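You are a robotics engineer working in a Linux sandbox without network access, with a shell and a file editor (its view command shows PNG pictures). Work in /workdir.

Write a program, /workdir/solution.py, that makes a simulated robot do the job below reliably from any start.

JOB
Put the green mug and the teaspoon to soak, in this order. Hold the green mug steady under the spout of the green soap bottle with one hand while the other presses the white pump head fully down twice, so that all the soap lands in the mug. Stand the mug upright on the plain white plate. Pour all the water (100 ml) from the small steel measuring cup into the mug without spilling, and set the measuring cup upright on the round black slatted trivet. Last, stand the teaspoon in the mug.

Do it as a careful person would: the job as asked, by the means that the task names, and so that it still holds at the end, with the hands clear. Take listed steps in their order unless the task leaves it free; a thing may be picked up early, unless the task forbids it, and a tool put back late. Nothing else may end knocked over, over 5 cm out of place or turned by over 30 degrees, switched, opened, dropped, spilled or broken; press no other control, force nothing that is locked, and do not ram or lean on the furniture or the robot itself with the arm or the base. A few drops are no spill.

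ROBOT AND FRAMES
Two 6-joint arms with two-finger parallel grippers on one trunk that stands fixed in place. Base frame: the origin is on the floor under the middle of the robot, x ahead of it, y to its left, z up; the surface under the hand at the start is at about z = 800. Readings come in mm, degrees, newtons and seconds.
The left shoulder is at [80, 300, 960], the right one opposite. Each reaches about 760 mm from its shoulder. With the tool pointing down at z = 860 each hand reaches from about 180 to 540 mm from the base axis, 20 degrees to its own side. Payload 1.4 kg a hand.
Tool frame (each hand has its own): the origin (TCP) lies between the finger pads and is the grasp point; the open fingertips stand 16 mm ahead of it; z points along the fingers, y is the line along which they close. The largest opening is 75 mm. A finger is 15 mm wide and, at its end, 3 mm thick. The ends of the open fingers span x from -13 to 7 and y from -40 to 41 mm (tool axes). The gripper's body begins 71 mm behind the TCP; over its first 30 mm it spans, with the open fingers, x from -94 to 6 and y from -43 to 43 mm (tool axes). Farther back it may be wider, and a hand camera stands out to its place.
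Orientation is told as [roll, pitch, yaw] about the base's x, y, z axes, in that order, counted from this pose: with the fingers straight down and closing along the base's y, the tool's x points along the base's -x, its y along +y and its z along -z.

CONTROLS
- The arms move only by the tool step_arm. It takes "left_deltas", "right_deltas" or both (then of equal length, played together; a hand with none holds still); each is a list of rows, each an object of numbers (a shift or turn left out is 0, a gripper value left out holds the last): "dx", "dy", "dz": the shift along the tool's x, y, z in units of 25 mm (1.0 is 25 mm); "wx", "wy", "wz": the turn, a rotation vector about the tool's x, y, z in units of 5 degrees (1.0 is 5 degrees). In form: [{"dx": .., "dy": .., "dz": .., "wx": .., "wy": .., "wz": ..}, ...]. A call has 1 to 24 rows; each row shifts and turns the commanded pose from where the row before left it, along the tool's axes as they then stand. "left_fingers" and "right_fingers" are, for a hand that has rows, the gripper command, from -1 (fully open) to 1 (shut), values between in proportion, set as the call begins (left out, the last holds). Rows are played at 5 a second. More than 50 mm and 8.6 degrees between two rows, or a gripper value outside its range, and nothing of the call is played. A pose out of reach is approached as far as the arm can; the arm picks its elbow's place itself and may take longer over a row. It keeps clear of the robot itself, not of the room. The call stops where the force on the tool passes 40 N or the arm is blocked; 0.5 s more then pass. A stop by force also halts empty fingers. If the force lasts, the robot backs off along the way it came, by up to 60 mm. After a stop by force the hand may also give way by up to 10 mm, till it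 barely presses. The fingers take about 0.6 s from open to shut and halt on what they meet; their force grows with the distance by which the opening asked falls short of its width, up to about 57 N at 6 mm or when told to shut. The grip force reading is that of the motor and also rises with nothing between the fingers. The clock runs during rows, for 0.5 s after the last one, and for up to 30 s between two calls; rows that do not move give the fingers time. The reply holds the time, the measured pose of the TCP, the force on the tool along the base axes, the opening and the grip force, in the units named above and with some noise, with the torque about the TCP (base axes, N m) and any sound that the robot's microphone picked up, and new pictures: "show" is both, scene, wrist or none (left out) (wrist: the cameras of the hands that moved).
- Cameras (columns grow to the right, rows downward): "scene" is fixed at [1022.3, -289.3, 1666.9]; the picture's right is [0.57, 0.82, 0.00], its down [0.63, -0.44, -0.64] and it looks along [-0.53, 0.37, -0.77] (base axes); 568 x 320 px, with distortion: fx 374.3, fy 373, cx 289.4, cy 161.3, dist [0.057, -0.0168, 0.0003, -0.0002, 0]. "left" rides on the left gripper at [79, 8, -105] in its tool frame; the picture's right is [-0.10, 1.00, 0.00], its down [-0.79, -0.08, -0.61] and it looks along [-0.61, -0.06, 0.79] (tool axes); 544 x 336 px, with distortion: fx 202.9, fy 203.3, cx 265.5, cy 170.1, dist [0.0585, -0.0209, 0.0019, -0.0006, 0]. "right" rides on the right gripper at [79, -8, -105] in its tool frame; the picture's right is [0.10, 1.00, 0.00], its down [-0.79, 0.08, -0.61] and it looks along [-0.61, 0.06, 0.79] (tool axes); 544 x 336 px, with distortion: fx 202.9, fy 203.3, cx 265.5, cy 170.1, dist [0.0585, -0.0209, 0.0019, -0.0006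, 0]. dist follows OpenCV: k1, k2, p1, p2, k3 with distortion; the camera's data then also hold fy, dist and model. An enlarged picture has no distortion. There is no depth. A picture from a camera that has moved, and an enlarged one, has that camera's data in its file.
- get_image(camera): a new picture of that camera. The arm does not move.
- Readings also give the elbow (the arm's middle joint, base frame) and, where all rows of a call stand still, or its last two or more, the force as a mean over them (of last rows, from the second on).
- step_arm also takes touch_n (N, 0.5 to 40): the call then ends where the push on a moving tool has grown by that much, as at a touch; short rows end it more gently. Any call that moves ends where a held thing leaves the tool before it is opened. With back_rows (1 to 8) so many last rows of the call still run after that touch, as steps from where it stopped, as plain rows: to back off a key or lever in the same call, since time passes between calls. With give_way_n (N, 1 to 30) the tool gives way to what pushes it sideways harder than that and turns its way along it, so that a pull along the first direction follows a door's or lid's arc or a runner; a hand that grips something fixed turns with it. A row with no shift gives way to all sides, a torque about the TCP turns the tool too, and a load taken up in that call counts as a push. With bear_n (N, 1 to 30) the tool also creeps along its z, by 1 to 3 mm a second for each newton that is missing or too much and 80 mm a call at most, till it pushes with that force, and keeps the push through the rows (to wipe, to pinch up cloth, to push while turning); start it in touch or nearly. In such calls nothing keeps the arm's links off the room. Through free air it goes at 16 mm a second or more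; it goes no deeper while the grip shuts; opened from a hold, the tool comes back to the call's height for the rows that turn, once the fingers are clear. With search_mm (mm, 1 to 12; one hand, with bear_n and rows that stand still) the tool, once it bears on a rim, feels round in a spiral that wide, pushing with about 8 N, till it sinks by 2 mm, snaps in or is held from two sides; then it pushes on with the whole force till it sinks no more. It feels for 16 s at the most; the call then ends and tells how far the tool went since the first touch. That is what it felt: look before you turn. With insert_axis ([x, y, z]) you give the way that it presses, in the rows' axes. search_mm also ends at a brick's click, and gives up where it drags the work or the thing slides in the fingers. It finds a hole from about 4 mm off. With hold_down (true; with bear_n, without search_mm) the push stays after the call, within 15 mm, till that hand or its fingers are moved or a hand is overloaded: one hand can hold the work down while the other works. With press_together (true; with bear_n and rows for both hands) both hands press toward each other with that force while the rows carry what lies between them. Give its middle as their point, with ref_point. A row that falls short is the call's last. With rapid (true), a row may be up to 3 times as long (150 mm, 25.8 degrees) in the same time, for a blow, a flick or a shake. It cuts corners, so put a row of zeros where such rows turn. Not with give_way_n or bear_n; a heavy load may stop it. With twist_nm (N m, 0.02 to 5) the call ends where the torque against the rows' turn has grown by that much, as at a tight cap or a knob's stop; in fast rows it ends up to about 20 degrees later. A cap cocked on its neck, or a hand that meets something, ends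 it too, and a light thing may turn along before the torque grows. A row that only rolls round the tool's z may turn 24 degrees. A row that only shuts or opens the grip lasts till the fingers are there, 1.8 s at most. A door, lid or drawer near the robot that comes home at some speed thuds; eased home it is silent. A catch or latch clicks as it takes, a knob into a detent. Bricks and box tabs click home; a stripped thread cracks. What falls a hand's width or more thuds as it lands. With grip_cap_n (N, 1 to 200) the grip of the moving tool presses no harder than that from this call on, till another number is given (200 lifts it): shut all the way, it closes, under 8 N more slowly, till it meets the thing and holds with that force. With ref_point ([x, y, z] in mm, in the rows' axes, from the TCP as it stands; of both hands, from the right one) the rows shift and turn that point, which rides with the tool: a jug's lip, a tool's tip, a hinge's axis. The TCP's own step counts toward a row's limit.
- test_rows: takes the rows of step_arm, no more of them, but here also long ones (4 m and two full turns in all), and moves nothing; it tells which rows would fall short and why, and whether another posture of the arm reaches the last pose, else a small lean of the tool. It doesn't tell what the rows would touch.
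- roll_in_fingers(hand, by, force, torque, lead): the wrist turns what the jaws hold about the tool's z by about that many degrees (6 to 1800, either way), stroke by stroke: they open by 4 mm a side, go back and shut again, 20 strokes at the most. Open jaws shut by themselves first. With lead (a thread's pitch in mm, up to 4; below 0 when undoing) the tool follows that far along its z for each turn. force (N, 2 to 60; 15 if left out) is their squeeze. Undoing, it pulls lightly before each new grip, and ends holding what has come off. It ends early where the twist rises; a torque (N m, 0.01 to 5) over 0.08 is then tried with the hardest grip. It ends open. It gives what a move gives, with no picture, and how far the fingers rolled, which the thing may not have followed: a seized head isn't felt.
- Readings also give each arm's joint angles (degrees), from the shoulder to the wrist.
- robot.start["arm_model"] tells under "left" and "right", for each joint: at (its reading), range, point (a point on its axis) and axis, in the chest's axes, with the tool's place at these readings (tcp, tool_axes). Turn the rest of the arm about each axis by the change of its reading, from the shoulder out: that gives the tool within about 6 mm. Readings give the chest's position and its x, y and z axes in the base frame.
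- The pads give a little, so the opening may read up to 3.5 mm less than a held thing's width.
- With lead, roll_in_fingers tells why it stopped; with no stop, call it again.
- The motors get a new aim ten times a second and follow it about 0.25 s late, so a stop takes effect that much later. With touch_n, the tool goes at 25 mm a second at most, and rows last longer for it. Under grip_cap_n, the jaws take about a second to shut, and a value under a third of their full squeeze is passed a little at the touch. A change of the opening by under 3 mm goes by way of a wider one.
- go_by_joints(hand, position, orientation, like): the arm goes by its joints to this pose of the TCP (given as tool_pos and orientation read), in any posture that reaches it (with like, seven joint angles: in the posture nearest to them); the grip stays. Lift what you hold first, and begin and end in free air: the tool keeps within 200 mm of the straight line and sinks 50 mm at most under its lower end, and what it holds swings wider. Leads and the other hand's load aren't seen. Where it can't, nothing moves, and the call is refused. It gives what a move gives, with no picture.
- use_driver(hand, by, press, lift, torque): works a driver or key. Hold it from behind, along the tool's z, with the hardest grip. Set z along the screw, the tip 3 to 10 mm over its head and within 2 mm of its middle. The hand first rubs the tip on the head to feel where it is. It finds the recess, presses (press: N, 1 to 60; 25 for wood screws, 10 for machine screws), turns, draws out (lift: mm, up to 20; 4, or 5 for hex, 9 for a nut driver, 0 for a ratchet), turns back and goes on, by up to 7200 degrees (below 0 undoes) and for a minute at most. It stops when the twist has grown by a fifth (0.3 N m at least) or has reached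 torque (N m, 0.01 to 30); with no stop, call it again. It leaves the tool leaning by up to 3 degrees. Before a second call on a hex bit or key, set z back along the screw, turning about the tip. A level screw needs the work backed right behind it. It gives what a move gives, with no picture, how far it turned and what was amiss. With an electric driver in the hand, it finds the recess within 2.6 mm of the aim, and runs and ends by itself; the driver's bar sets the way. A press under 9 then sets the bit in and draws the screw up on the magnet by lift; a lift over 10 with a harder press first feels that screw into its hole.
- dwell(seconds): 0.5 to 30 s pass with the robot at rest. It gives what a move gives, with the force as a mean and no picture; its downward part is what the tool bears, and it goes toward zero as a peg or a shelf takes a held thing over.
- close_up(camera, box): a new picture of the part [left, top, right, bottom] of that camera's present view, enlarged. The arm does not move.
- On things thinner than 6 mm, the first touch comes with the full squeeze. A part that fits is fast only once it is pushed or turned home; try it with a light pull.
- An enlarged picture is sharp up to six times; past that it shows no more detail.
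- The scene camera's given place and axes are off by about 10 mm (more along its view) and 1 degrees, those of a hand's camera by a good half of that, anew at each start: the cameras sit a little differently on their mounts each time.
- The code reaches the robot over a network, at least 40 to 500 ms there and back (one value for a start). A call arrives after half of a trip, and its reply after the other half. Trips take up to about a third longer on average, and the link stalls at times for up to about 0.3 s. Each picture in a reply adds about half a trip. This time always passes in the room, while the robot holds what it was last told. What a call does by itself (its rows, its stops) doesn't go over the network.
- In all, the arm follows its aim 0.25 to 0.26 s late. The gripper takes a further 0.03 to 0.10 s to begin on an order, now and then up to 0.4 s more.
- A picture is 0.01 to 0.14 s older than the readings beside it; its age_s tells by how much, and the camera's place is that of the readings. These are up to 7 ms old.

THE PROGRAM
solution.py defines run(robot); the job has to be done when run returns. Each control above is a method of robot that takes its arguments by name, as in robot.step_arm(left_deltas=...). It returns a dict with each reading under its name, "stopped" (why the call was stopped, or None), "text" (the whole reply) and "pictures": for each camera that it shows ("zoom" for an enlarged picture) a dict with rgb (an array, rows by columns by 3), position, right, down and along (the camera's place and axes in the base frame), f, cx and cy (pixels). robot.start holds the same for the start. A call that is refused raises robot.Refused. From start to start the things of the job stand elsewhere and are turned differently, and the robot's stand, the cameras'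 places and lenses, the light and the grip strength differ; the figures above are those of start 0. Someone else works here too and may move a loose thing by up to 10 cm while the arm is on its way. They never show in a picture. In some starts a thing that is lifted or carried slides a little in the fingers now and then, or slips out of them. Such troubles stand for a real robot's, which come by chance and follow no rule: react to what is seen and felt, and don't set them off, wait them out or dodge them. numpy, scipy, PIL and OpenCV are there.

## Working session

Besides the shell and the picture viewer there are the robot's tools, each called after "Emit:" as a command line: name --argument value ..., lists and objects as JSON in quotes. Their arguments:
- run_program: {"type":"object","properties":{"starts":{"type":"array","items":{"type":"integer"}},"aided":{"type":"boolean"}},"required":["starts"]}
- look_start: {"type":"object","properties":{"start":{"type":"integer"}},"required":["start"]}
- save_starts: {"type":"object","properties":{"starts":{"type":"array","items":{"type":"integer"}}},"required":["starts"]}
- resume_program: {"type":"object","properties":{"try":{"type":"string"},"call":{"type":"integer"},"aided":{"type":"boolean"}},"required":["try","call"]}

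Start 0 reads:
clock: 0.0
left_tool_pos: [397.3, 299.0, 884.6]
left_orientation: [0.1, -0.1, -0.6]
left_contact_force: [-0.2, 0.2, 0.3]
left_torque: [-0.02, 0.01, 0.0]
left_gripper_width: 75.0
left_grip_force: 0.0
left_joint angles: [0.2, 26.7, 0.0, 93.3, 59.9, 90.1, -0.4]
left_elbow: [198.9, 299.1, 1196.0]
right_tool_pos: [496.2, -298.6, 871.0]
right_orientation: [0.3, 0.4, 0.4]
right_contact_force: [0.2, 0.2, 0.7]
right_torque: [0.0, 0.04, -0.03]
right_gripper_width: 75.0
right_grip_force: 0.0
right_joint angles: [0.1, 52.6, 0.0, 53.3, 74.5, 89.7, -0.3]
right_elbow: [290.0, -300.1, 1120.1]
chest position: [-0.0, -0.1, 960.1]
chest axes: [[1.0, 0.0, 0.0], [0.0, 1.0, 0.0], [0.0, 0.0, 1.0]]
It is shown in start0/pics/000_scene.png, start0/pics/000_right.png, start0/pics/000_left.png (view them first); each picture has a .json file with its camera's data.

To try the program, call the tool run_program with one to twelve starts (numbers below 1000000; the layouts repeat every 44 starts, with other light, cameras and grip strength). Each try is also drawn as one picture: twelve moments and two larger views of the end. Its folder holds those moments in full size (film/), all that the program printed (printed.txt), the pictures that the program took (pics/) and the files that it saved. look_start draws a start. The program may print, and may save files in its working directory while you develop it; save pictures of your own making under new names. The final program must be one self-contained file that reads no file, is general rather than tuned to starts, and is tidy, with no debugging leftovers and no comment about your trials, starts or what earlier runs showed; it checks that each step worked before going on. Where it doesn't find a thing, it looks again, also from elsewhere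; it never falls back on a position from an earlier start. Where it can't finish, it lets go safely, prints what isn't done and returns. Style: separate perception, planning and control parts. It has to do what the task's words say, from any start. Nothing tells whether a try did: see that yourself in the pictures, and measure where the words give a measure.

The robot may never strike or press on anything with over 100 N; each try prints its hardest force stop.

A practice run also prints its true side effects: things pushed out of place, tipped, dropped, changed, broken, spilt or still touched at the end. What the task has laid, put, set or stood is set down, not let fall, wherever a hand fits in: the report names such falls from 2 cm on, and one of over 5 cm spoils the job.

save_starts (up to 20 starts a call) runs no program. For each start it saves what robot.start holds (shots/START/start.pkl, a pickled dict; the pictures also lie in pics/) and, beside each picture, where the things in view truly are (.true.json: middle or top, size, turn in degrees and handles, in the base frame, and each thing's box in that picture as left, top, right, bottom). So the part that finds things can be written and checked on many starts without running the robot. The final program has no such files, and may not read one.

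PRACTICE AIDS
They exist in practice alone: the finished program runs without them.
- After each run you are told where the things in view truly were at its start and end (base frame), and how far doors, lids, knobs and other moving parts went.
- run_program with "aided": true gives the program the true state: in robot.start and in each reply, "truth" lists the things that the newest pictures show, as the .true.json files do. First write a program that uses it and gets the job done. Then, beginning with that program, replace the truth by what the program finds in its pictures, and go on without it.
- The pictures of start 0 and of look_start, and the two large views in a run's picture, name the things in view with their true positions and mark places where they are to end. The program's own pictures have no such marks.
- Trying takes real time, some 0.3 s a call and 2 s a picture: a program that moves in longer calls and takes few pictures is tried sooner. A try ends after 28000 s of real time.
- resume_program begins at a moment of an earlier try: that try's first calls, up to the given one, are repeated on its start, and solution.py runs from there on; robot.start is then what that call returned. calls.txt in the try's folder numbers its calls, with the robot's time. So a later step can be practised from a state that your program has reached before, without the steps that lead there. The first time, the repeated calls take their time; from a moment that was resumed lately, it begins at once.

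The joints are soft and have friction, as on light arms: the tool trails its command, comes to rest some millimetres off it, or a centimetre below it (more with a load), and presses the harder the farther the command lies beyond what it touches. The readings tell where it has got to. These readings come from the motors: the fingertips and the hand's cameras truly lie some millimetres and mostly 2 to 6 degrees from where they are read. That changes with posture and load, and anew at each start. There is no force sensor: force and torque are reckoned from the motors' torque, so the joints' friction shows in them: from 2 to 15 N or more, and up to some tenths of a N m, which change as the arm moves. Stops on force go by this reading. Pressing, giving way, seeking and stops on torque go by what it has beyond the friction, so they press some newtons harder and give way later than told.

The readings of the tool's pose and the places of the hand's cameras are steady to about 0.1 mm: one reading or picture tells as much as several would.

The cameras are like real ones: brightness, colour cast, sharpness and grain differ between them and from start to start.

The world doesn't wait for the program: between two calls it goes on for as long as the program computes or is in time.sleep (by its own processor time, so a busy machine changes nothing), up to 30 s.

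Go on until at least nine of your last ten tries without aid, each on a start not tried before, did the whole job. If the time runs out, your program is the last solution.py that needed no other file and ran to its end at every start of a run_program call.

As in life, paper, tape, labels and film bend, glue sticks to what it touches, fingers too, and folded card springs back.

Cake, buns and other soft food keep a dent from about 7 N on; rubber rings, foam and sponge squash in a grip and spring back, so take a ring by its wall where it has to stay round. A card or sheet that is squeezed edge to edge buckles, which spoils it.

```bash
cd /workdir; ls -laR . | head -50; nproc; free -g; python3 -c "import numpy, scipy, cv2, PIL; print(numpy.__version__, scipy.__version__, cv2.__version__, PIL.__version__)"; python3 --version
```

```text
.:
total 16
drwxr-xr-x  4 agent agent 4096 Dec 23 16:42 .
drwxr-xr-x 22 root  root  4096 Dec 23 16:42 ..
drwxr-xr-x  2 agent agent 4096 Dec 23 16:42 pics
drwxr-xr-x  3 agent agent 4096 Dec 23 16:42 start0

./pics:
total 8
drwxr-xr-x 2 agent agent 4096 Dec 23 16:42 .
drwxr-xr-x 4 agent agent 4096 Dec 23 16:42 ..

./start0:
total 12
drwxr-xr-x 3 agent agent 4096 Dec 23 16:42 .
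drwxr-xr-x 4 agent agent 4096 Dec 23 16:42 ..
drwxr-xr-x 2 agent agent 4096 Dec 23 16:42 pics

./start0/pics:
total 828
drwxr-xr-x 2 agent agent   4096 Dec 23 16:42 .
drwxr-xr-x 3 agent agent   4096 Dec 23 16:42 ..
-rw-r--r-- 1 agent agent    273 Jan  1  1970 000_left.json
-rw-r--r-- 1 agent agent 279315 Jan  1  1970 000_left.png
-rw-r--r-- 1 agent agent    274 Jan  1  1970 000_right.json
-rw-r--r-- 1 agent agent 232980 Jan  1  1970 000_right.png
-rw-r--r-- 1 agent agent    274 Jan  1  1970 000_scene.json
-rw-r--r-- 1 agent agent 308454 Jan  1  1970 000_scene.png
2
               total        used        free      shared  buff/cache   available
Mem:               3           0           3           0           0           3
Swap:              0           0           0
2.3.5 1.16.1 4.12.0 12.3.0
Python 3.13.15
```

View /workdir/start0/pics/000_scene.png

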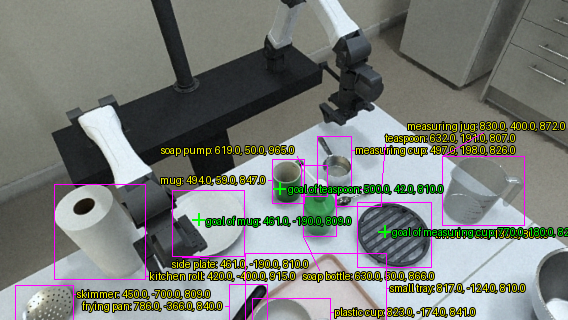

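View /workdir/start0/pics/000_right.png

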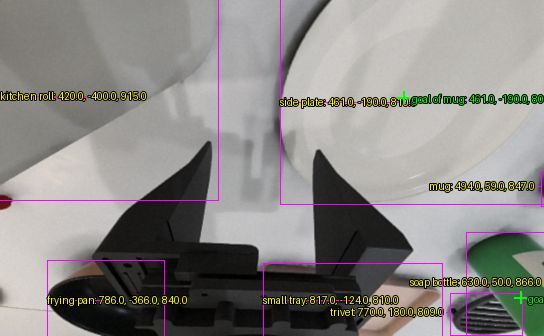

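View /workdir/start0/pics/000_left.png

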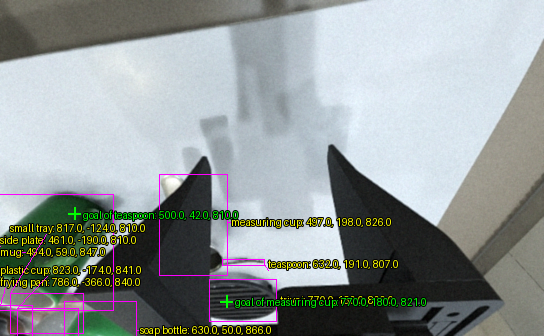

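Emit:
save_starts --starts '[0,1,2,3,4,5,6,7,8,9,10,11,12,13,14,15,16,17,18,19]'

```text
shots/0: start.pkl, pics/000_scene.true.json, pics/000_right.true.json, pics/000_left.true.json
shots/1: start.pkl, pics/000_scene.true.json, pics/000_right.true.json, pics/000_left.true.json
shots/2: start.pkl, pics/000_scene.true.json, pics/000_right.true.json, pics/000_left.true.json
shots/3: start.pkl, pics/000_scene.true.json, pics/000_right.true.json, pics/000_left.true.json
shots/4: start.pkl, pics/000_scene.true.json, pics/000_right.true.json, pics/000_left.true.json
shots/5: start.pkl, pics/000_scene.true.json, pics/000_right.true.json, pics/000_left.true.json
shots/6: start.pkl, pics/000_scene.true.json, pics/000_right.true.json, pics/000_left.true.json
shots/7: start.pkl, pics/000_scene.true.json, pics/000_right.true.json, pics/000_left.true.json
shots/8: start.pkl, pics/000_scene.true.json, pics/000_right.true.json, pics/000_left.true.json
shots/9: start.pkl, pics/000_scene.true.json, pics/000_right.true.json, pics/000_left.true.json
shots/10: start.pkl, pics/000_scene.true.json, pics/000_right.true.json, pics/000_left.true.json
shots/11: start.pkl, pics/000_scene.true.json, pics/000_right.true.json, pics/000_left.true.json
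shots/12: start.pkl, pics/000_scene.true.json, pics/000_right.true.json, pics/000_left.true.json
shots/13: start.pkl, pics/000_scene.true.json, pics/000_right.true.json, pics/000_left.true.json
shots/14: start.pkl, pics/000_scene.true.json, pics/000_right.true.json, pics/000_left.true.json
shots/15: start.pkl, pics/000_scene.true.json, pics/000_right.true.json, pics/000_left.true.json
shots/16: start.pkl, pics/000_scene.true.json, pics/000_right.true.json, pics/000_left.true.json
shots/17: start.pkl, pics/000_scene.true.json, pics/000_right.true.json, pics/000_left.true.json
shots/18: start.pkl, pics/000_scene.true.json, pics/000_right.true.json, pics/000_left.true.json
shots/19: start.pkl, pics/000_scene.true.json, pics/000_right.true.json, pics/000_left.true.json
```

```bash
cd /workdir; cat start0/pics/*.json; ls -R shots | head -30
```

```text
{"position": [317.2, 307.3, 988.7], "right": [0.1099, 0.994, 0.0026], "down": [0.7833, -0.0882, 0.6154], "along": [0.6119, -0.0655, -0.7883], "f": 202.9, "cx": 265.5, "cy": 170.1, "fy": 203.3, "dist": [0.0585, -0.0209, 0.0019, -0.0006, 0], "model": "radial", "age_s": 0.02}{"position": [417.6, -306.8, 976.7], "right": [-0.1021, 0.9947, 0.0074], "down": [0.7889, 0.0764, 0.6097], "along": [0.606, 0.0681, -0.7925], "f": 202.9, "cx": 265.5, "cy": 170.1, "fy": 203.3, "dist": [0.0585, -0.0209, 0.0019, -0.0006, 0], "model": "radial", "age_s": 0.017}{"position": [1022.3, -289.3, 1666.9], "right": [0.5718, 0.8204, 0.0], "down": [0.6291, -0.4385, -0.6418], "along": [-0.5265, 0.367, -0.7669], "f": 374.3, "cx": 289.4, "cy": 161.3, "fy": 373.0, "dist": [0.057, -0.0168, 0.0003, -0.0002, 0], "model": "radial", "age_s": 0.041}shots:
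0
1
10
11
12
13
14
15
16
17
18
19
2
3
4
5
6
7
8
9

shots/0:
pics
start.pkl

shots/0/pics:
000_left.json
000_left.png
000_left.true.json
```

Emit:
save_starts --starts '[20,21,22,23,24,25,26,27,28,29,30,31,32,33,34,35,36,37,38,39]'

```text
shots/20: start.pkl, pics/000_scene.true.json, pics/000_right.true.json, pics/000_left.true.json
shots/21: start.pkl, pics/000_scene.true.json, pics/000_right.true.json, pics/000_left.true.json
shots/22: start.pkl, pics/000_scene.true.json, pics/000_right.true.json, pics/000_left.true.json
shots/23: start.pkl, pics/000_scene.true.json, pics/000_right.true.json, pics/000_left.true.json
shots/24: start.pkl, pics/000_scene.true.json, pics/000_right.true.json, pics/000_left.true.json
shots/25: start.pkl, pics/000_scene.true.json, pics/000_right.true.json, pics/000_left.true.json
shots/26: start.pkl, pics/000_scene.true.json, pics/000_right.true.json, pics/000_left.true.json
shots/27: start.pkl, pics/000_scene.true.json, pics/000_right.true.json, pics/000_left.true.json
shots/28: start.pkl, pics/000_scene.true.json, pics/000_right.true.json, pics/000_left.true.json
shots/29: start.pkl, pics/000_scene.true.json, pics/000_right.true.json, pics/000_left.true.json
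shots/30: start.pkl, pics/000_scene.true.json, pics/000_right.true.json, pics/000_left.true.json
shots/31: start.pkl, pics/000_scene.true.json, pics/000_right.true.json, pics/000_left.true.json
shots/32: start.pkl, pics/000_scene.true.json, pics/000_right.true.json, pics/000_left.true.json
shots/33: start.pkl, pics/000_scene.true.json, pics/000_right.true.json, pics/000_left.true.json
shots/34: start.pkl, pics/000_scene.true.json, pics/000_right.true.json, pics/000_left.true.json
shots/35: start.pkl, pics/000_scene.true.json, pics/000_right.true.json, pics/000_left.true.json
shots/36: start.pkl, pics/000_scene.true.json, pics/000_right.true.json, pics/000_left.true.json
shots/37: start.pkl, pics/000_scene.true.json, pics/000_right.true.json, pics/000_left.true.json
shots/38: start.pkl, pics/000_scene.true.json, pics/000_right.true.json, pics/000_left.true.json
shots/39: start.pkl, pics/000_scene.true.json, pics/000_right.true.json, pics/000_left.true.json
```

Emit:
save_starts --starts '[40,41,42,43,44,45,46,47,48,49,50,51,52,53,54,55,56,57,58,59]'

```text
shots/40: start.pkl, pics/000_scene.true.json, pics/000_right.true.json, pics/000_left.true.json
shots/41: start.pkl, pics/000_scene.true.json, pics/000_right.true.json, pics/000_left.true.json
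shots/42: start.pkl, pics/000_scene.true.json, pics/000_right.true.json, pics/000_left.true.json
shots/43: start.pkl, pics/000_scene.true.json, pics/000_right.true.json, pics/000_left.true.json
shots/44: start.pkl, pics/000_scene.true.json, pics/000_right.true.json, pics/000_left.true.json
shots/45: start.pkl, pics/000_scene.true.json, pics/000_right.true.json, pics/000_left.true.json
shots/46: start.pkl, pics/000_scene.true.json, pics/000_right.true.json, pics/000_left.true.json
shots/47: start.pkl, pics/000_scene.true.json, pics/000_right.true.json, pics/000_left.true.json
shots/48: start.pkl, pics/000_scene.true.json, pics/000_right.true.json, pics/000_left.true.json
shots/49: start.pkl, pics/000_scene.true.json, pics/000_right.true.json, pics/000_left.true.json
shots/50: start.pkl, pics/000_scene.true.json, pics/000_right.true.json, pics/000_left.true.json
shots/51: start.pkl, pics/000_scene.true.json, pics/000_right.true.json, pics/000_left.true.json
shots/52: start.pkl, pics/000_scene.true.json, pics/000_right.true.json, pics/000_left.true.json
shots/53: start.pkl, pics/000_scene.true.json, pics/000_right.true.json, pics/000_left.true.json
shots/54: start.pkl, pics/000_scene.true.json, pics/000_right.true.json, pics/000_left.true.json
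shots/55: start.pkl, pics/000_scene.true.json, pics/000_right.true.json, pics/000_left.true.json
shots/56: start.pkl, pics/000_scene.true.json, pics/000_right.true.json, pics/000_left.true.json
shots/57: start.pkl, pics/000_scene.true.json, pics/000_right.true.json, pics/000_left.true.json
shots/58: start.pkl, pics/000_scene.true.json, pics/000_right.true.json, pics/000_left.true.json
shots/59: start.pkl, pics/000_scene.true.json, pics/000_right.true.json, pics/000_left.true.json
```

```bash
cd /workdir; cat shots/0/pics/000_scene.true.json; echo; python3 -c "
import pickle
s=pickle.load(open('shots/0/start.pkl','rb'))
for k,v in s.items():
    if k=='pictures':
        for c,p in v.items(): print(c,{a:(b if a!='rgb' else b.shape) for a,b in p.items()})
    else: print(k,':',v)
"
```

```text
{"time_s": 0.0, "things": [{"name": "mug", "centre": [494.0, 59.0, 847.0], "size": [116.0, 78.0, 95.0], "yaw": 109.0, "tilt": 0, "foot_top_z": [800.0, 895.0], "handles": [[476.0, 109.0, 855.0]], "box": [272, 159, 304, 203]}, {"name": "soap pump", "centre": [619.0, 50.0, 965.0], "handles": [[630.0, 50.0, 976.0]], "moves": "slides", "axis": [0.0, 0.0, -1.0], "now": -0.0, "shut_open": [0.0, 13.0], "box": [301, 165, 327, 196]}, {"name": "side plate", "centre": [461.0, -190.0, 810.0], "size": [200.0, 197.0, 20.0], "yaw": 28.0, "tilt": 0, "foot_top_z": [800.0, 820.0], "box": [172, 190, 244, 256]}, {"name": "measuring cup", "centre": [497.0, 198.0, 826.0], "size": [165.0, 78.0, 52.0], "yaw": 165.0, "tilt": 0, "foot_top_z": [800.0, 852.0], "handles": [[450.0, 210.0, 850.0]], "box": [317, 136, 351, 187]}, {"name": "trivet", "centre": [770.0, 180.0, 809.0], "size": [180.0, 180.0, 18.0], "yaw": 90.0, "tilt": 0, "foot_top_z": [800.0, 818.0], "box": [357, 202, 431, 267]}, {"name": "teaspoon", "centre":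 [632.0, 191.0, 807.0], "size": [140.0, 29.0, 14.0], "yaw": -105.0, "tilt": 0, "foot_top_z": [800.0, 814.0], "handles": [[637.0, 210.0, 807.0]], "box": [335, 189, 381, 206]}, {"name": "kitchen roll", "centre": [420.0, -400.0, 915.0], "size": [112.0, 112.0, 230.0], "yaw": 90.0, "tilt": 0, "foot_top_z": [800.0, 1030.0], "box": [54, 184, 145, 279]}, {"name": "frying pan", "centre": [786.0, -366.0, 840.0], "size": [417.0, 223.0, 80.0], "yaw": 109.0, "tilt": 0, "foot_top_z": [800.0, 880.0], "handles": [[745.0, -249.0, 867.0]], "box": [229, 284, 267, 324]}, {"name": "soap bottle", "centre": [630.0, 50.0, 866.0], "size": [80.0, 80.0, 132.0], "yaw": 0.0, "tilt": 0, "foot_top_z": [800.0, 932.0], "box": [303, 189, 336, 236]}, {"name": "plastic cup", "centre": [823.0, -174.0, 841.0], "size": [166.0, 127.0, 75.0], "yaw": 65.0, "tilt": 0, "foot_top_z": [803.0, 878.0], "handles": [[857.0, -102.0, 853.0]], "box": [252, 298, 330, 324]}, {"name": "small tray", "centre": [817.0, -124.0, 810.0], "size": [290.0, 205.0, 20.0], "yaw": 90.0, "tilt": 0, "foot_top_z": [800.0, 820.0], "box": [245, 253, 386, 324]}, {"name": "skimmer", "centre": [450.0, -700.0, 809.0], "size": [344.0, 105.0, 19.0], "yaw": 90.0, "tilt": 0, "foot_top_z": [800.0, 819.0], "handles": [[450.0, -814.0, 808.0]], "box": [15, 285, 73, 327]}, {"name": "measuring jug", "centre": [830.0, 400.0, 872.0], "size": [173.0, 120.0, 145.0], "yaw": 50.0, "tilt": 0, "foot_top_z": [800.0, 945.0], "handles": [[882.0, 462.0, 880.0]], "box": [442, 156, 524, 225]}]}
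stopped : None
text : clock: 0.0
left_tool_pos: [397.3, 299.0, 884.6]
left_orientation: [0.1, -0.1, -0.6]
left_contact_force: [-0.2, 0.2, 0.3]
left_torque: [-0.02, 0.01, 0.0]
left_gripper_width: 75.0
left_grip_force: 0.0
left_joint angles: [0.2, 26.7, 0.0, 93.3, 59.9, 90.1, -0.4]
left_elbow: [198.9, 299.1, 1196.0]
right_tool_pos: [496.2, -298.6, 871.0]
right_orientation: [0.3, 0.4, 0.4]
right_contact_force: [0.2, 0.2, 0.7]
right_torque: [0.0, 0.04, -0.03]
right_gripper_width: 75.0
right_grip_force: 0.0
right_joint angles: [0.1, 52.6, 0.0, 53.3, 74.5, 89.7, -0.3]
right_elbow: [290.0, -300.1, 1120.1]
chest position: [-0.0, -0.1, 960.1]
chest axes: [[1.0, 0.0, 0.0], [0.0, 1.0, 0.0], [0.0, 0.0, 1.0]]
clock : 0.0
left_tool_pos : [397.3, 299.0, 884.6]
left_orientation : [0.1, -0.1, -0.6]
left_contact_force : [-0.2, 0.2, 0.3]
left_torque : [-0.02, 0.01, 0.0]
left_gripper_width : 75.0
left_grip_force : 0.0
left_joint angles : [0.2, 26.7, 0.0, 93.3, 59.9, 90.1, -0.4]
left_elbow : [198.9, 299.1, 1196.0]
right_tool_pos : [496.2, -298.6, 871.0]
right_orientation : [0.3, 0.4, 0.4]
right_contact_force : [0.2, 0.2, 0.7]
right_torque : [0.0, 0.04, -0.03]
right_gripper_width : 75.0
right_grip_force : 0.0
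right_joint angles : [0.1, 52.6, 0.0, 53.3, 74.5, 89.7, -0.3]
right_elbow : [290.0, -300.1, 1120.1]
chest position : [-0.0, -0.1, 960.1]
chest axes : [[1.0, 0.0, 0.0], [0.0, 1.0, 0.0], [0.0, 0.0, 1.0]]
scene {'position': array([1022.3, -289.3, 1666.9]), 'right': array([0.5718, 0.8204, 0.    ]), 'down': array([ 0.6291, -0.4385, -0.6418]), 'along': array([-0.5265,  0.367 , -0.7669]), 'f': 374.3, 'cx': 289.4, 'cy': 161.3, 'fy': 373.0, 'dist': array([ 0.057 , -0.0168,  0.0003, -0.0002,  0.    ]), 'model': 'radial', 'age_s': 0.041, 'rgb': (320, 568, 3)}
right {'position': array([ 417.6, -306.8,  976.7]), 'right': array([-0.1021,  0.9947,  0.0074]), 'down': array([0.7889, 0.0764, 0.6097]), 'along': array([ 0.606 ,  0.0681, -0.7925]), 'f': 202.9, 'cx': 265.5, 'cy': 170.1, 'fy': 203.3, 'dist': array([ 0.0585, -0.0209,  0.0019, -0.0006,  0.    ]), 'model': 'radial', 'age_s': 0.017, 'rgb': (336, 544, 3)}
left {'position': array([317.2, 307.3, 988.7]), 'right': array([0.1099, 0.994 , 0.0026]), 'down': array([ 0.7833, -0.0882,  0.6154]), 'along': array([ 0.6119, -0.0655, -0.7883]), 'f': 202.9, 'cx': 265.5, 'cy': 170.1, 'fy': 203.3, 'dist': array([ 0.0585, -0.0209,  0.0019, -0.0006,  0.    ]), 'model': 'radial', 'age_s': 0.02, 'rgb': (336, 544, 3)}
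arm_model : {'left': {'at': [0.25, 26.74, 0.0, 93.29, 59.87, 90.06, -0.36], 'range': [[-148.0, 173.0], [-88.0, 118.0], [0.0, 0.0], [2.0, 175.0], [-88.0, 88.0], [2.0, 178.0], [-118.0, 118.0]], 'point': [[60.0, 300.0, -40.9], [80.0, 299.9, 0.0], [80.0, 299.9, 0.0], [198.8, 299.4, 235.8], [440.9, 298.3, 165.1], [480.5, 298.2, 91.2], [441.1, 298.4, 55.8]], 'axis': [[0.0, 0.0, -1.0], [0.0043, 1.0, 0.0], [0.0, 0.0, 0.0], [0.0043, 1.0, 0.0], [0.0043, 1.0, 0.0], [1.0, -0.0043, 0.0018], [-0.0018, -0.001, 1.0]], 'slides': [False, False, False, False, False, False, False], 'tcp': [397.3, 299.0, -75.3], 'tool_axes': [[-0.9999, 0.0106, -0.0018], [0.0106, 0.9999, 0.001], [0.0018, 0.001, -1.0]]}, 'right': {'at': [0.1, 52.61, 0.0, 53.29, 74.46, 89.67, -0.29], 'range': [[-148.0, 173.0], [-88.0, 118.0], [0.0, 0.0], [2.0, 175.0], [-88.0, 88.0], [2.0, 178.0], [-118.0, 118.0]], 'point': [[60.0, -300.0, -40.9], [80.0, -299.9, 0.0], [80.0, -299.9, 0.0], [289.7, -299.6, 160.3], [541.8, -299.1, 150.9], [580.9, -299.1, 76.7], [541.1, -299.0, 41.6]], 'axis': [[0.0, 0.0, 1.0], [-0.0017, 1.0, 0.0], [0.0, 0.0, 0.0], [-0.0017, 1.0, 0.0], [-0.0017, 1.0, 0.0], [-1.0, -0.0017, 0.0061], [-0.0062, 0.0058, -1.0]], 'slides': [False, False, False, False, False, False, False], 'tcp': [496.3, -298.5, -89.1], 'tool_axes': [[-1.0, -0.0067, 0.0061], [-0.0067, 1.0, 0.0058], [-0.0062, 0.0058, -1.0]]}}
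```

```bash
cd /workdir; mkdir -p tools view; cat > tools/mont.py <<'E'
import pickle,sys,numpy as np,cv2
def load(s): return pickle.load(open(f'/workdir/shots/{s}/start.pkl','rb'))
if __name__=='__main__':
    a=int(sys.argv[1]); n=int(sys.argv[2])
    ims=[]
    for s in range(a,a+n):
        im=load(s)['pictures']['scene']['rgb'].copy()
        cv2.putText(im,str(s),(5,25),0,0.9,(255,255,0),2)
        ims.append(im)
    while len(ims)%3: ims.append(ims[0]*0)
    m=np.vstack([np.hstack(ims[i:i+3]) for i in range(0,len(ims),3)])
    cv2.imwrite(f'/workdir/view/mont{a}.png',m[...,::-1])
E
for a in 0 12 24 36; do python3 tools/mont.py $a 12; done
python3 - <<'E'
import json,pickle
for s in range(48):
    t=json.load(open(f'/workdir/shots/{s}/pics/000_scene.true.json'))['things']
    d={x['name']:x for x in t}
    st=pickle.load(open(f'/workdir/shots/{s}/start.pkl','rb'))
    o=f'{s:2d} '
    for n in ['mug','soap pump','soap bottle','side plate','measuring cup','trivet','teaspoon']:
        if n in d:
            x=d[n]; o+=f"{n[:2]}{n[-2:]}:{[int(v) for v in x['centre']]}y{int(x.get('yaw',0))} "
        else: o+=f'{n}:NONE '
    print(o.replace(', ',','))
E
```

```text
 0 muug:[494,59,847]y109 somp:[619,50,965]y0 sole:[630,50,866]y0 site:[461,-190,810]y28 meup:[497,198,826]y165 tret:[770,180,809]y90 teon:[632,191,807]y-105 
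 1 muug:[313,-251,847]y129 somp:[519,-250,965]y0 sole:[530,-250,866]y0 site:[329,-475,810]y24 meup:[304,42,826]y138 tret:[727,-155,809]y93 teon:[576,59,807]y-68 
 2 muug:[635,-73,847]y-35 somp:[756,49,965]y0 sole:[764,57,866]y45 site:[767,-198,810]y135 meup:[500,139,826]y144 tret:[771,247,809]y135 teon:[535,295,807]y141 
 3 muug:[415,80,847]y176 somp:[569,0,965]y0 sole:[580,0,866]y0 site:[405,-227,810]y114 meup:[478,280,826]y94 tret:[754,113,809]y-75 teon:[617,338,807]y61 
 4 muug:[561,-152,847]y-130 somp:[756,-22,965]y0 soap bottle:NONE site:[768,-304,810]y-48 meup:[477,1,826]y152 tret:[771,177,809]y135 teon:[557,140,807]y11 
 5 muug:[468,-238,847]y-114 somp:[569,-300,965]y0 sole:[580,-300,866]y0 site:[383,-484,810]y-137 meup:[386,-48,826]y-103 tret:[775,-182,809]y176 teon:[583,-67,807]y-81 
 6 muug:[406,105,847]y135 somp:[569,100,965]y0 sole:[580,100,866]y0 site:[438,-86,810]y-90 meup:[422,374,826]y-36 tret:[777,222,809]y-86 teon:[621,301,807]y86 
 7 muug:[475,58,847]y-54 somp:[619,50,965]y0 sole:[630,50,866]y0 site:[540,-150,810]y90 meup:[434,233,826]y-33 tret:[770,180,809]y90 teon:[624,196,807]y94 
 8 muug:[396,-123,847]y124 somp:[569,-200,965]y0 sole:[580,-200,866]y0 site:[381,-439,810]y112 meup:[422,133,826]y-164 tret:[765,-101,809]y-175 teon:[574,128,807]y-78 
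 9 muug:[363,-196,847]y164 somp:[569,-200,965]y0 sole:[580,-200,866]y0 site:[403,-412,810]y-33 meup:[527,-40,826]y155 tret:[764,-104,809]y73 teon:[565,114,807]y38 
10 muug:[433,-21,847]y18 somp:[569,0,965]y0 sole:[580,0,866]y0 site:[417,-253,810]y-100 meup:[454,211,826]y-21 tret:[763,102,809]y174 teon:[591,394,807]y104 
11 muug:[333,-197,847]y-41 somp:[519,-250,965]y0 sole:[530,-250,866]y0 site:[378,-448,810]y7 meup:[462,122,826]y38 tret:[700,-151,809]y167 teon:[509,-91,807]y-87 
12 muug:[374,-146,847]y-65 somp:[519,-150,965]y0 sole:[530,-150,866]y0 site:[379,-362,810]y-2 meup:[405,79,826]y25 tret:[704,-41,809]y108 teon:[548,135,807]y91 
13 muug:[318,-214,847]y-119 somp:[469,-200,965]y0 sole:[480,-200,866]y0 site:[390,-400,810]y90 meup:[256,95,826]y122 tret:[714,-82,809]y85 teon:[455,40,807]y-46 
14 muug:[317,-185,847]y-102 somp:[469,-200,965]y0 sole:[480,-200,866]y0 site:[337,-420,810]y-87 meup:[394,1,826]y-123 tret:[718,-98,809]y2 teon:[497,198,807]y-104 
15 muug:[415,86,847]y-53 somp:[569,0,965]y0 sole:[580,0,866]y0 site:[394,-227,810]y6 meup:[391,251,826]y155 tret:[730,87,809]y2 teon:[610,325,807]y-101 
16 muug:[376,-184,847]y5 somp:[519,-250,965]y0 sole:[530,-250,866]y0 site:[350,-442,810]y30 meup:[429,11,826]y-84 tret:[752,-148,809]y5 teon:[604,-104,807]y71 
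17 muug:[433,49,847]y-28 somp:[619,50,965]y0 sole:[630,50,866]y0 site:[540,-150,810]y90 meup:[507,282,826]y-162 tret:[770,180,809]y90 teon:[665,368,807]y110 
18 muug:[346,-161,847]y174 somp:[569,-200,965]y0 sole:[580,-200,866]y0 site:[419,-405,810]y-24 meup:[389,-37,826]y-180 tret:[745,-97,809]y2 teon:[556,173,807]y-112 
19 muug:[442,68,847]y90 somp:[519,50,965]y0 sole:[530,50,866]y0 site:[353,-168,810]y152 meup:[342,229,826]y-61 tret:[746,191,809]y-179 teon:[535,185,807]y80 
20 muug:[355,-233,847]y66 somp:[519,-250,965]y0 sole:[530,-250,866]y0 site:[381,-422,810]y-87 meup:[356,10,826]y110 tret:[744,-148,809]y-95 teon:[529,26,807]y40 
21 muug:[420,62,847]y97 somp:[569,-50,965]y0 sole:[580,-50,866]y0 site:[417,-276,810]y-165 meup:[426,239,826]y103 tret:[751,61,809]y178 teon:[629,291,807]y102 
22 muug:[447,43,847]y88 somp:[569,0,965]y0 sole:[580,0,866]y0 site:[389,-237,810]y-132 meup:[497,156,826]y1 tret:[720,130,809]y90 teon:[589,309,807]y60 
23 muug:[367,183,847]y-111 somp:[569,200,965]y0 sole:[580,200,866]y0 site:[414,-20,810]y168 meup:[423,427,826]y53 tret:[751,339,809]y90 teon:[603,560,807]y119 
24 muug:[410,-23,847]y172 somp:[519,-50,965]y0 sole:[530,-50,866]y0 site:[388,-214,810]y176 meup:[409,89,826]y-175 tret:[726,64,809]y-18 teon:[511,301,807]y-132 
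25 muug:[402,38,847]y-158 somp:[569,0,965]y0 sole:[580,0,866]y0 site:[392,-213,810]y-139 meup:[409,258,826]y125 tret:[741,85,809]y173 teon:[560,354,807]y89 
26 muug:[441,42,847]y141 somp:[569,0,965]y0 sole:[580,0,866]y0 site:[439,-211,810]y-1 meup:[439,345,826]y102 tret:[749,113,809]y90 teon:[590,216,807]y-96 
27 muug:[591,-179,847]y-147 somp:[756,-22,965]y0 soap bottle:NONE site:[779,-288,810]y-72 meup:[446,45,826]y-148 tret:[771,177,809]y135 teon:[566,192,807]y-157 
28 muug:[572,-85,847]y-107 somp:[756,49,965]y0 sole:[764,57,866]y45 site:[761,-218,810]y28 meup:[450,130,826]y38 tret:[776,262,809]y-42 teon:[624,187,807]y-53 
29 muug:[378,-244,847]y18 somp:[519,-250,965]y0 soap bottle:NONE site:[322,-502,810]y169 meup:[310,-35,826]y99 tret:[727,-133,809]y78 teon:[535,-100,807]y88 
30 muug:[340,-185,847]y-179 somp:[520,-250,965]y0 sole:[531,-250,866]y0 site:[341,-465,810]y-23 meup:[340,3,826]y-135 tret:[753,-155,809]y179 teon:[575,-83,807]y107 
31 muug:[390,139,847]y-167 somp:[569,200,965]y0 sole:[580,200,866]y0 site:[388,-61,810]y79 meup:[374,367,826]y146 tret:[757,332,809]y-179 teon:[579,330,807]y-86 
32 muug:[505,25,847]y158 somp:[619,50,965]y0 sole:[630,50,866]y0 site:[468,-191,810]y-102 meup:[460,205,826]y-37 tret:[770,180,809]y90 teon:[621,300,807]y86 
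33 muug:[385,-78,847]y96 somp:[519,-150,965]y0 sole:[530,-150,866]y0 site:[383,-383,810]y-174 meup:[360,116,826]y53 tret:[731,-50,809]y81 teon:[544,-19,807]y-11 
34 muug:[353,-166,847]y-18 somp:[519,-150,965]y0 sole:[530,-150,866]y0 site:[440,-350,810]y90 meup:[374,110,826]y154 tret:[709,-26,809]y84 teon:[554,222,807]y-88 
35 muug:[580,-216,847]y-132 somp:[756,-93,965]y0 sole:[764,-85,866]y45 site:[785,-382,810]y-23 meup:[403,-39,826]y176 tret:[815,138,809]y59 teon:[531,77,807]y39 
36 muug:[459,131,847]y-79 somp:[569,100,965]y0 sole:[580,100,866]y0 site:[382,-112,810]y-113 meup:[415,328,826]y-142 tret:[785,222,809]y-180 teon:[594,399,807]y173 
37 muug:[351,-151,847]y41 somp:[519,-150,965]y0 sole:[530,-150,866]y0 site:[342,-389,810]y-71 meup:[295,146,826]y173 tret:[739,-37,809]y-172 teon:[552,72,807]y139 
38 muug:[422,130,847]y179 somp:[569,100,965]y0 sole:[580,100,866]y0 site:[421,-93,810]y177 meup:[416,269,826]y160 tret:[767,200,809]y110 teon:[591,308,807]y-86 
39 muug:[285,-175,847]y141 somp:[469,-200,965]y0 sole:[480,-200,866]y0 site:[329,-464,810]y-96 meup:[403,-10,826]y-2 tret:[671,-125,809]y1 teon:[480,180,807]y89 
40 muug:[415,-179,847]y-29 somp:[569,-200,965]y0 sole:[580,-200,866]y0 site:[372,-430,810]y-90 meup:[376,-20,826]y-88 tret:[751,-93,809]y15 teon:[610,165,807]y59 
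41 muug:[422,-132,847]y-1 somp:[519,-250,965]y0 sole:[530,-250,866]y0 site:[378,-440,810]y179 meup:[329,42,826]y164 tret:[724,-172,809]y92 teon:[549,89,807]y-125 
42 muug:[634,-109,847]y50 somp:[756,-22,965]y0 soap bottle:NONE site:[783,-306,810]y-39 meup:[599,17,826]y-139 tret:[771,177,809]y135 teon:[472,223,807]y128 
43 muug:[372,100,847]y177 somp:[519,50,965]y0 sole:[530,50,866]y0 site:[347,-183,810]y27 meup:[390,405,826]y86 tret:[721,150,809]y23 teon:[550,412,807]y138 
44 muug:[494,59,847]y109 somp:[619,50,965]y0 sole:[630,50,866]y0 site:[461,-190,810]y28 meup:[497,198,826]y165 tret:[770,180,809]y90 teon:[632,191,807]y-105 
45 muug:[313,-251,847]y129 somp:[519,-250,965]y0 sole:[530,-250,866]y0 site:[329,-475,810]y24 meup:[304,42,826]y138 tret:[727,-155,809]y93 teon:[576,59,807]y-68 
46 muug:[635,-73,847]y-35 somp:[756,49,965]y0 sole:[764,57,866]y45 site:[767,-198,810]y135 meup:[500,139,826]y144 tret:[771,247,809]y135 teon:[535,295,807]y141 
47 muug:[415,80,847]y176 somp:[569,0,965]y0 sole:[580,0,866]y0 site:[405,-227,810]y114 meup:[478,280,826]y94 tret:[754,113,809]y-75 teon:[617,338,807]y61 
```

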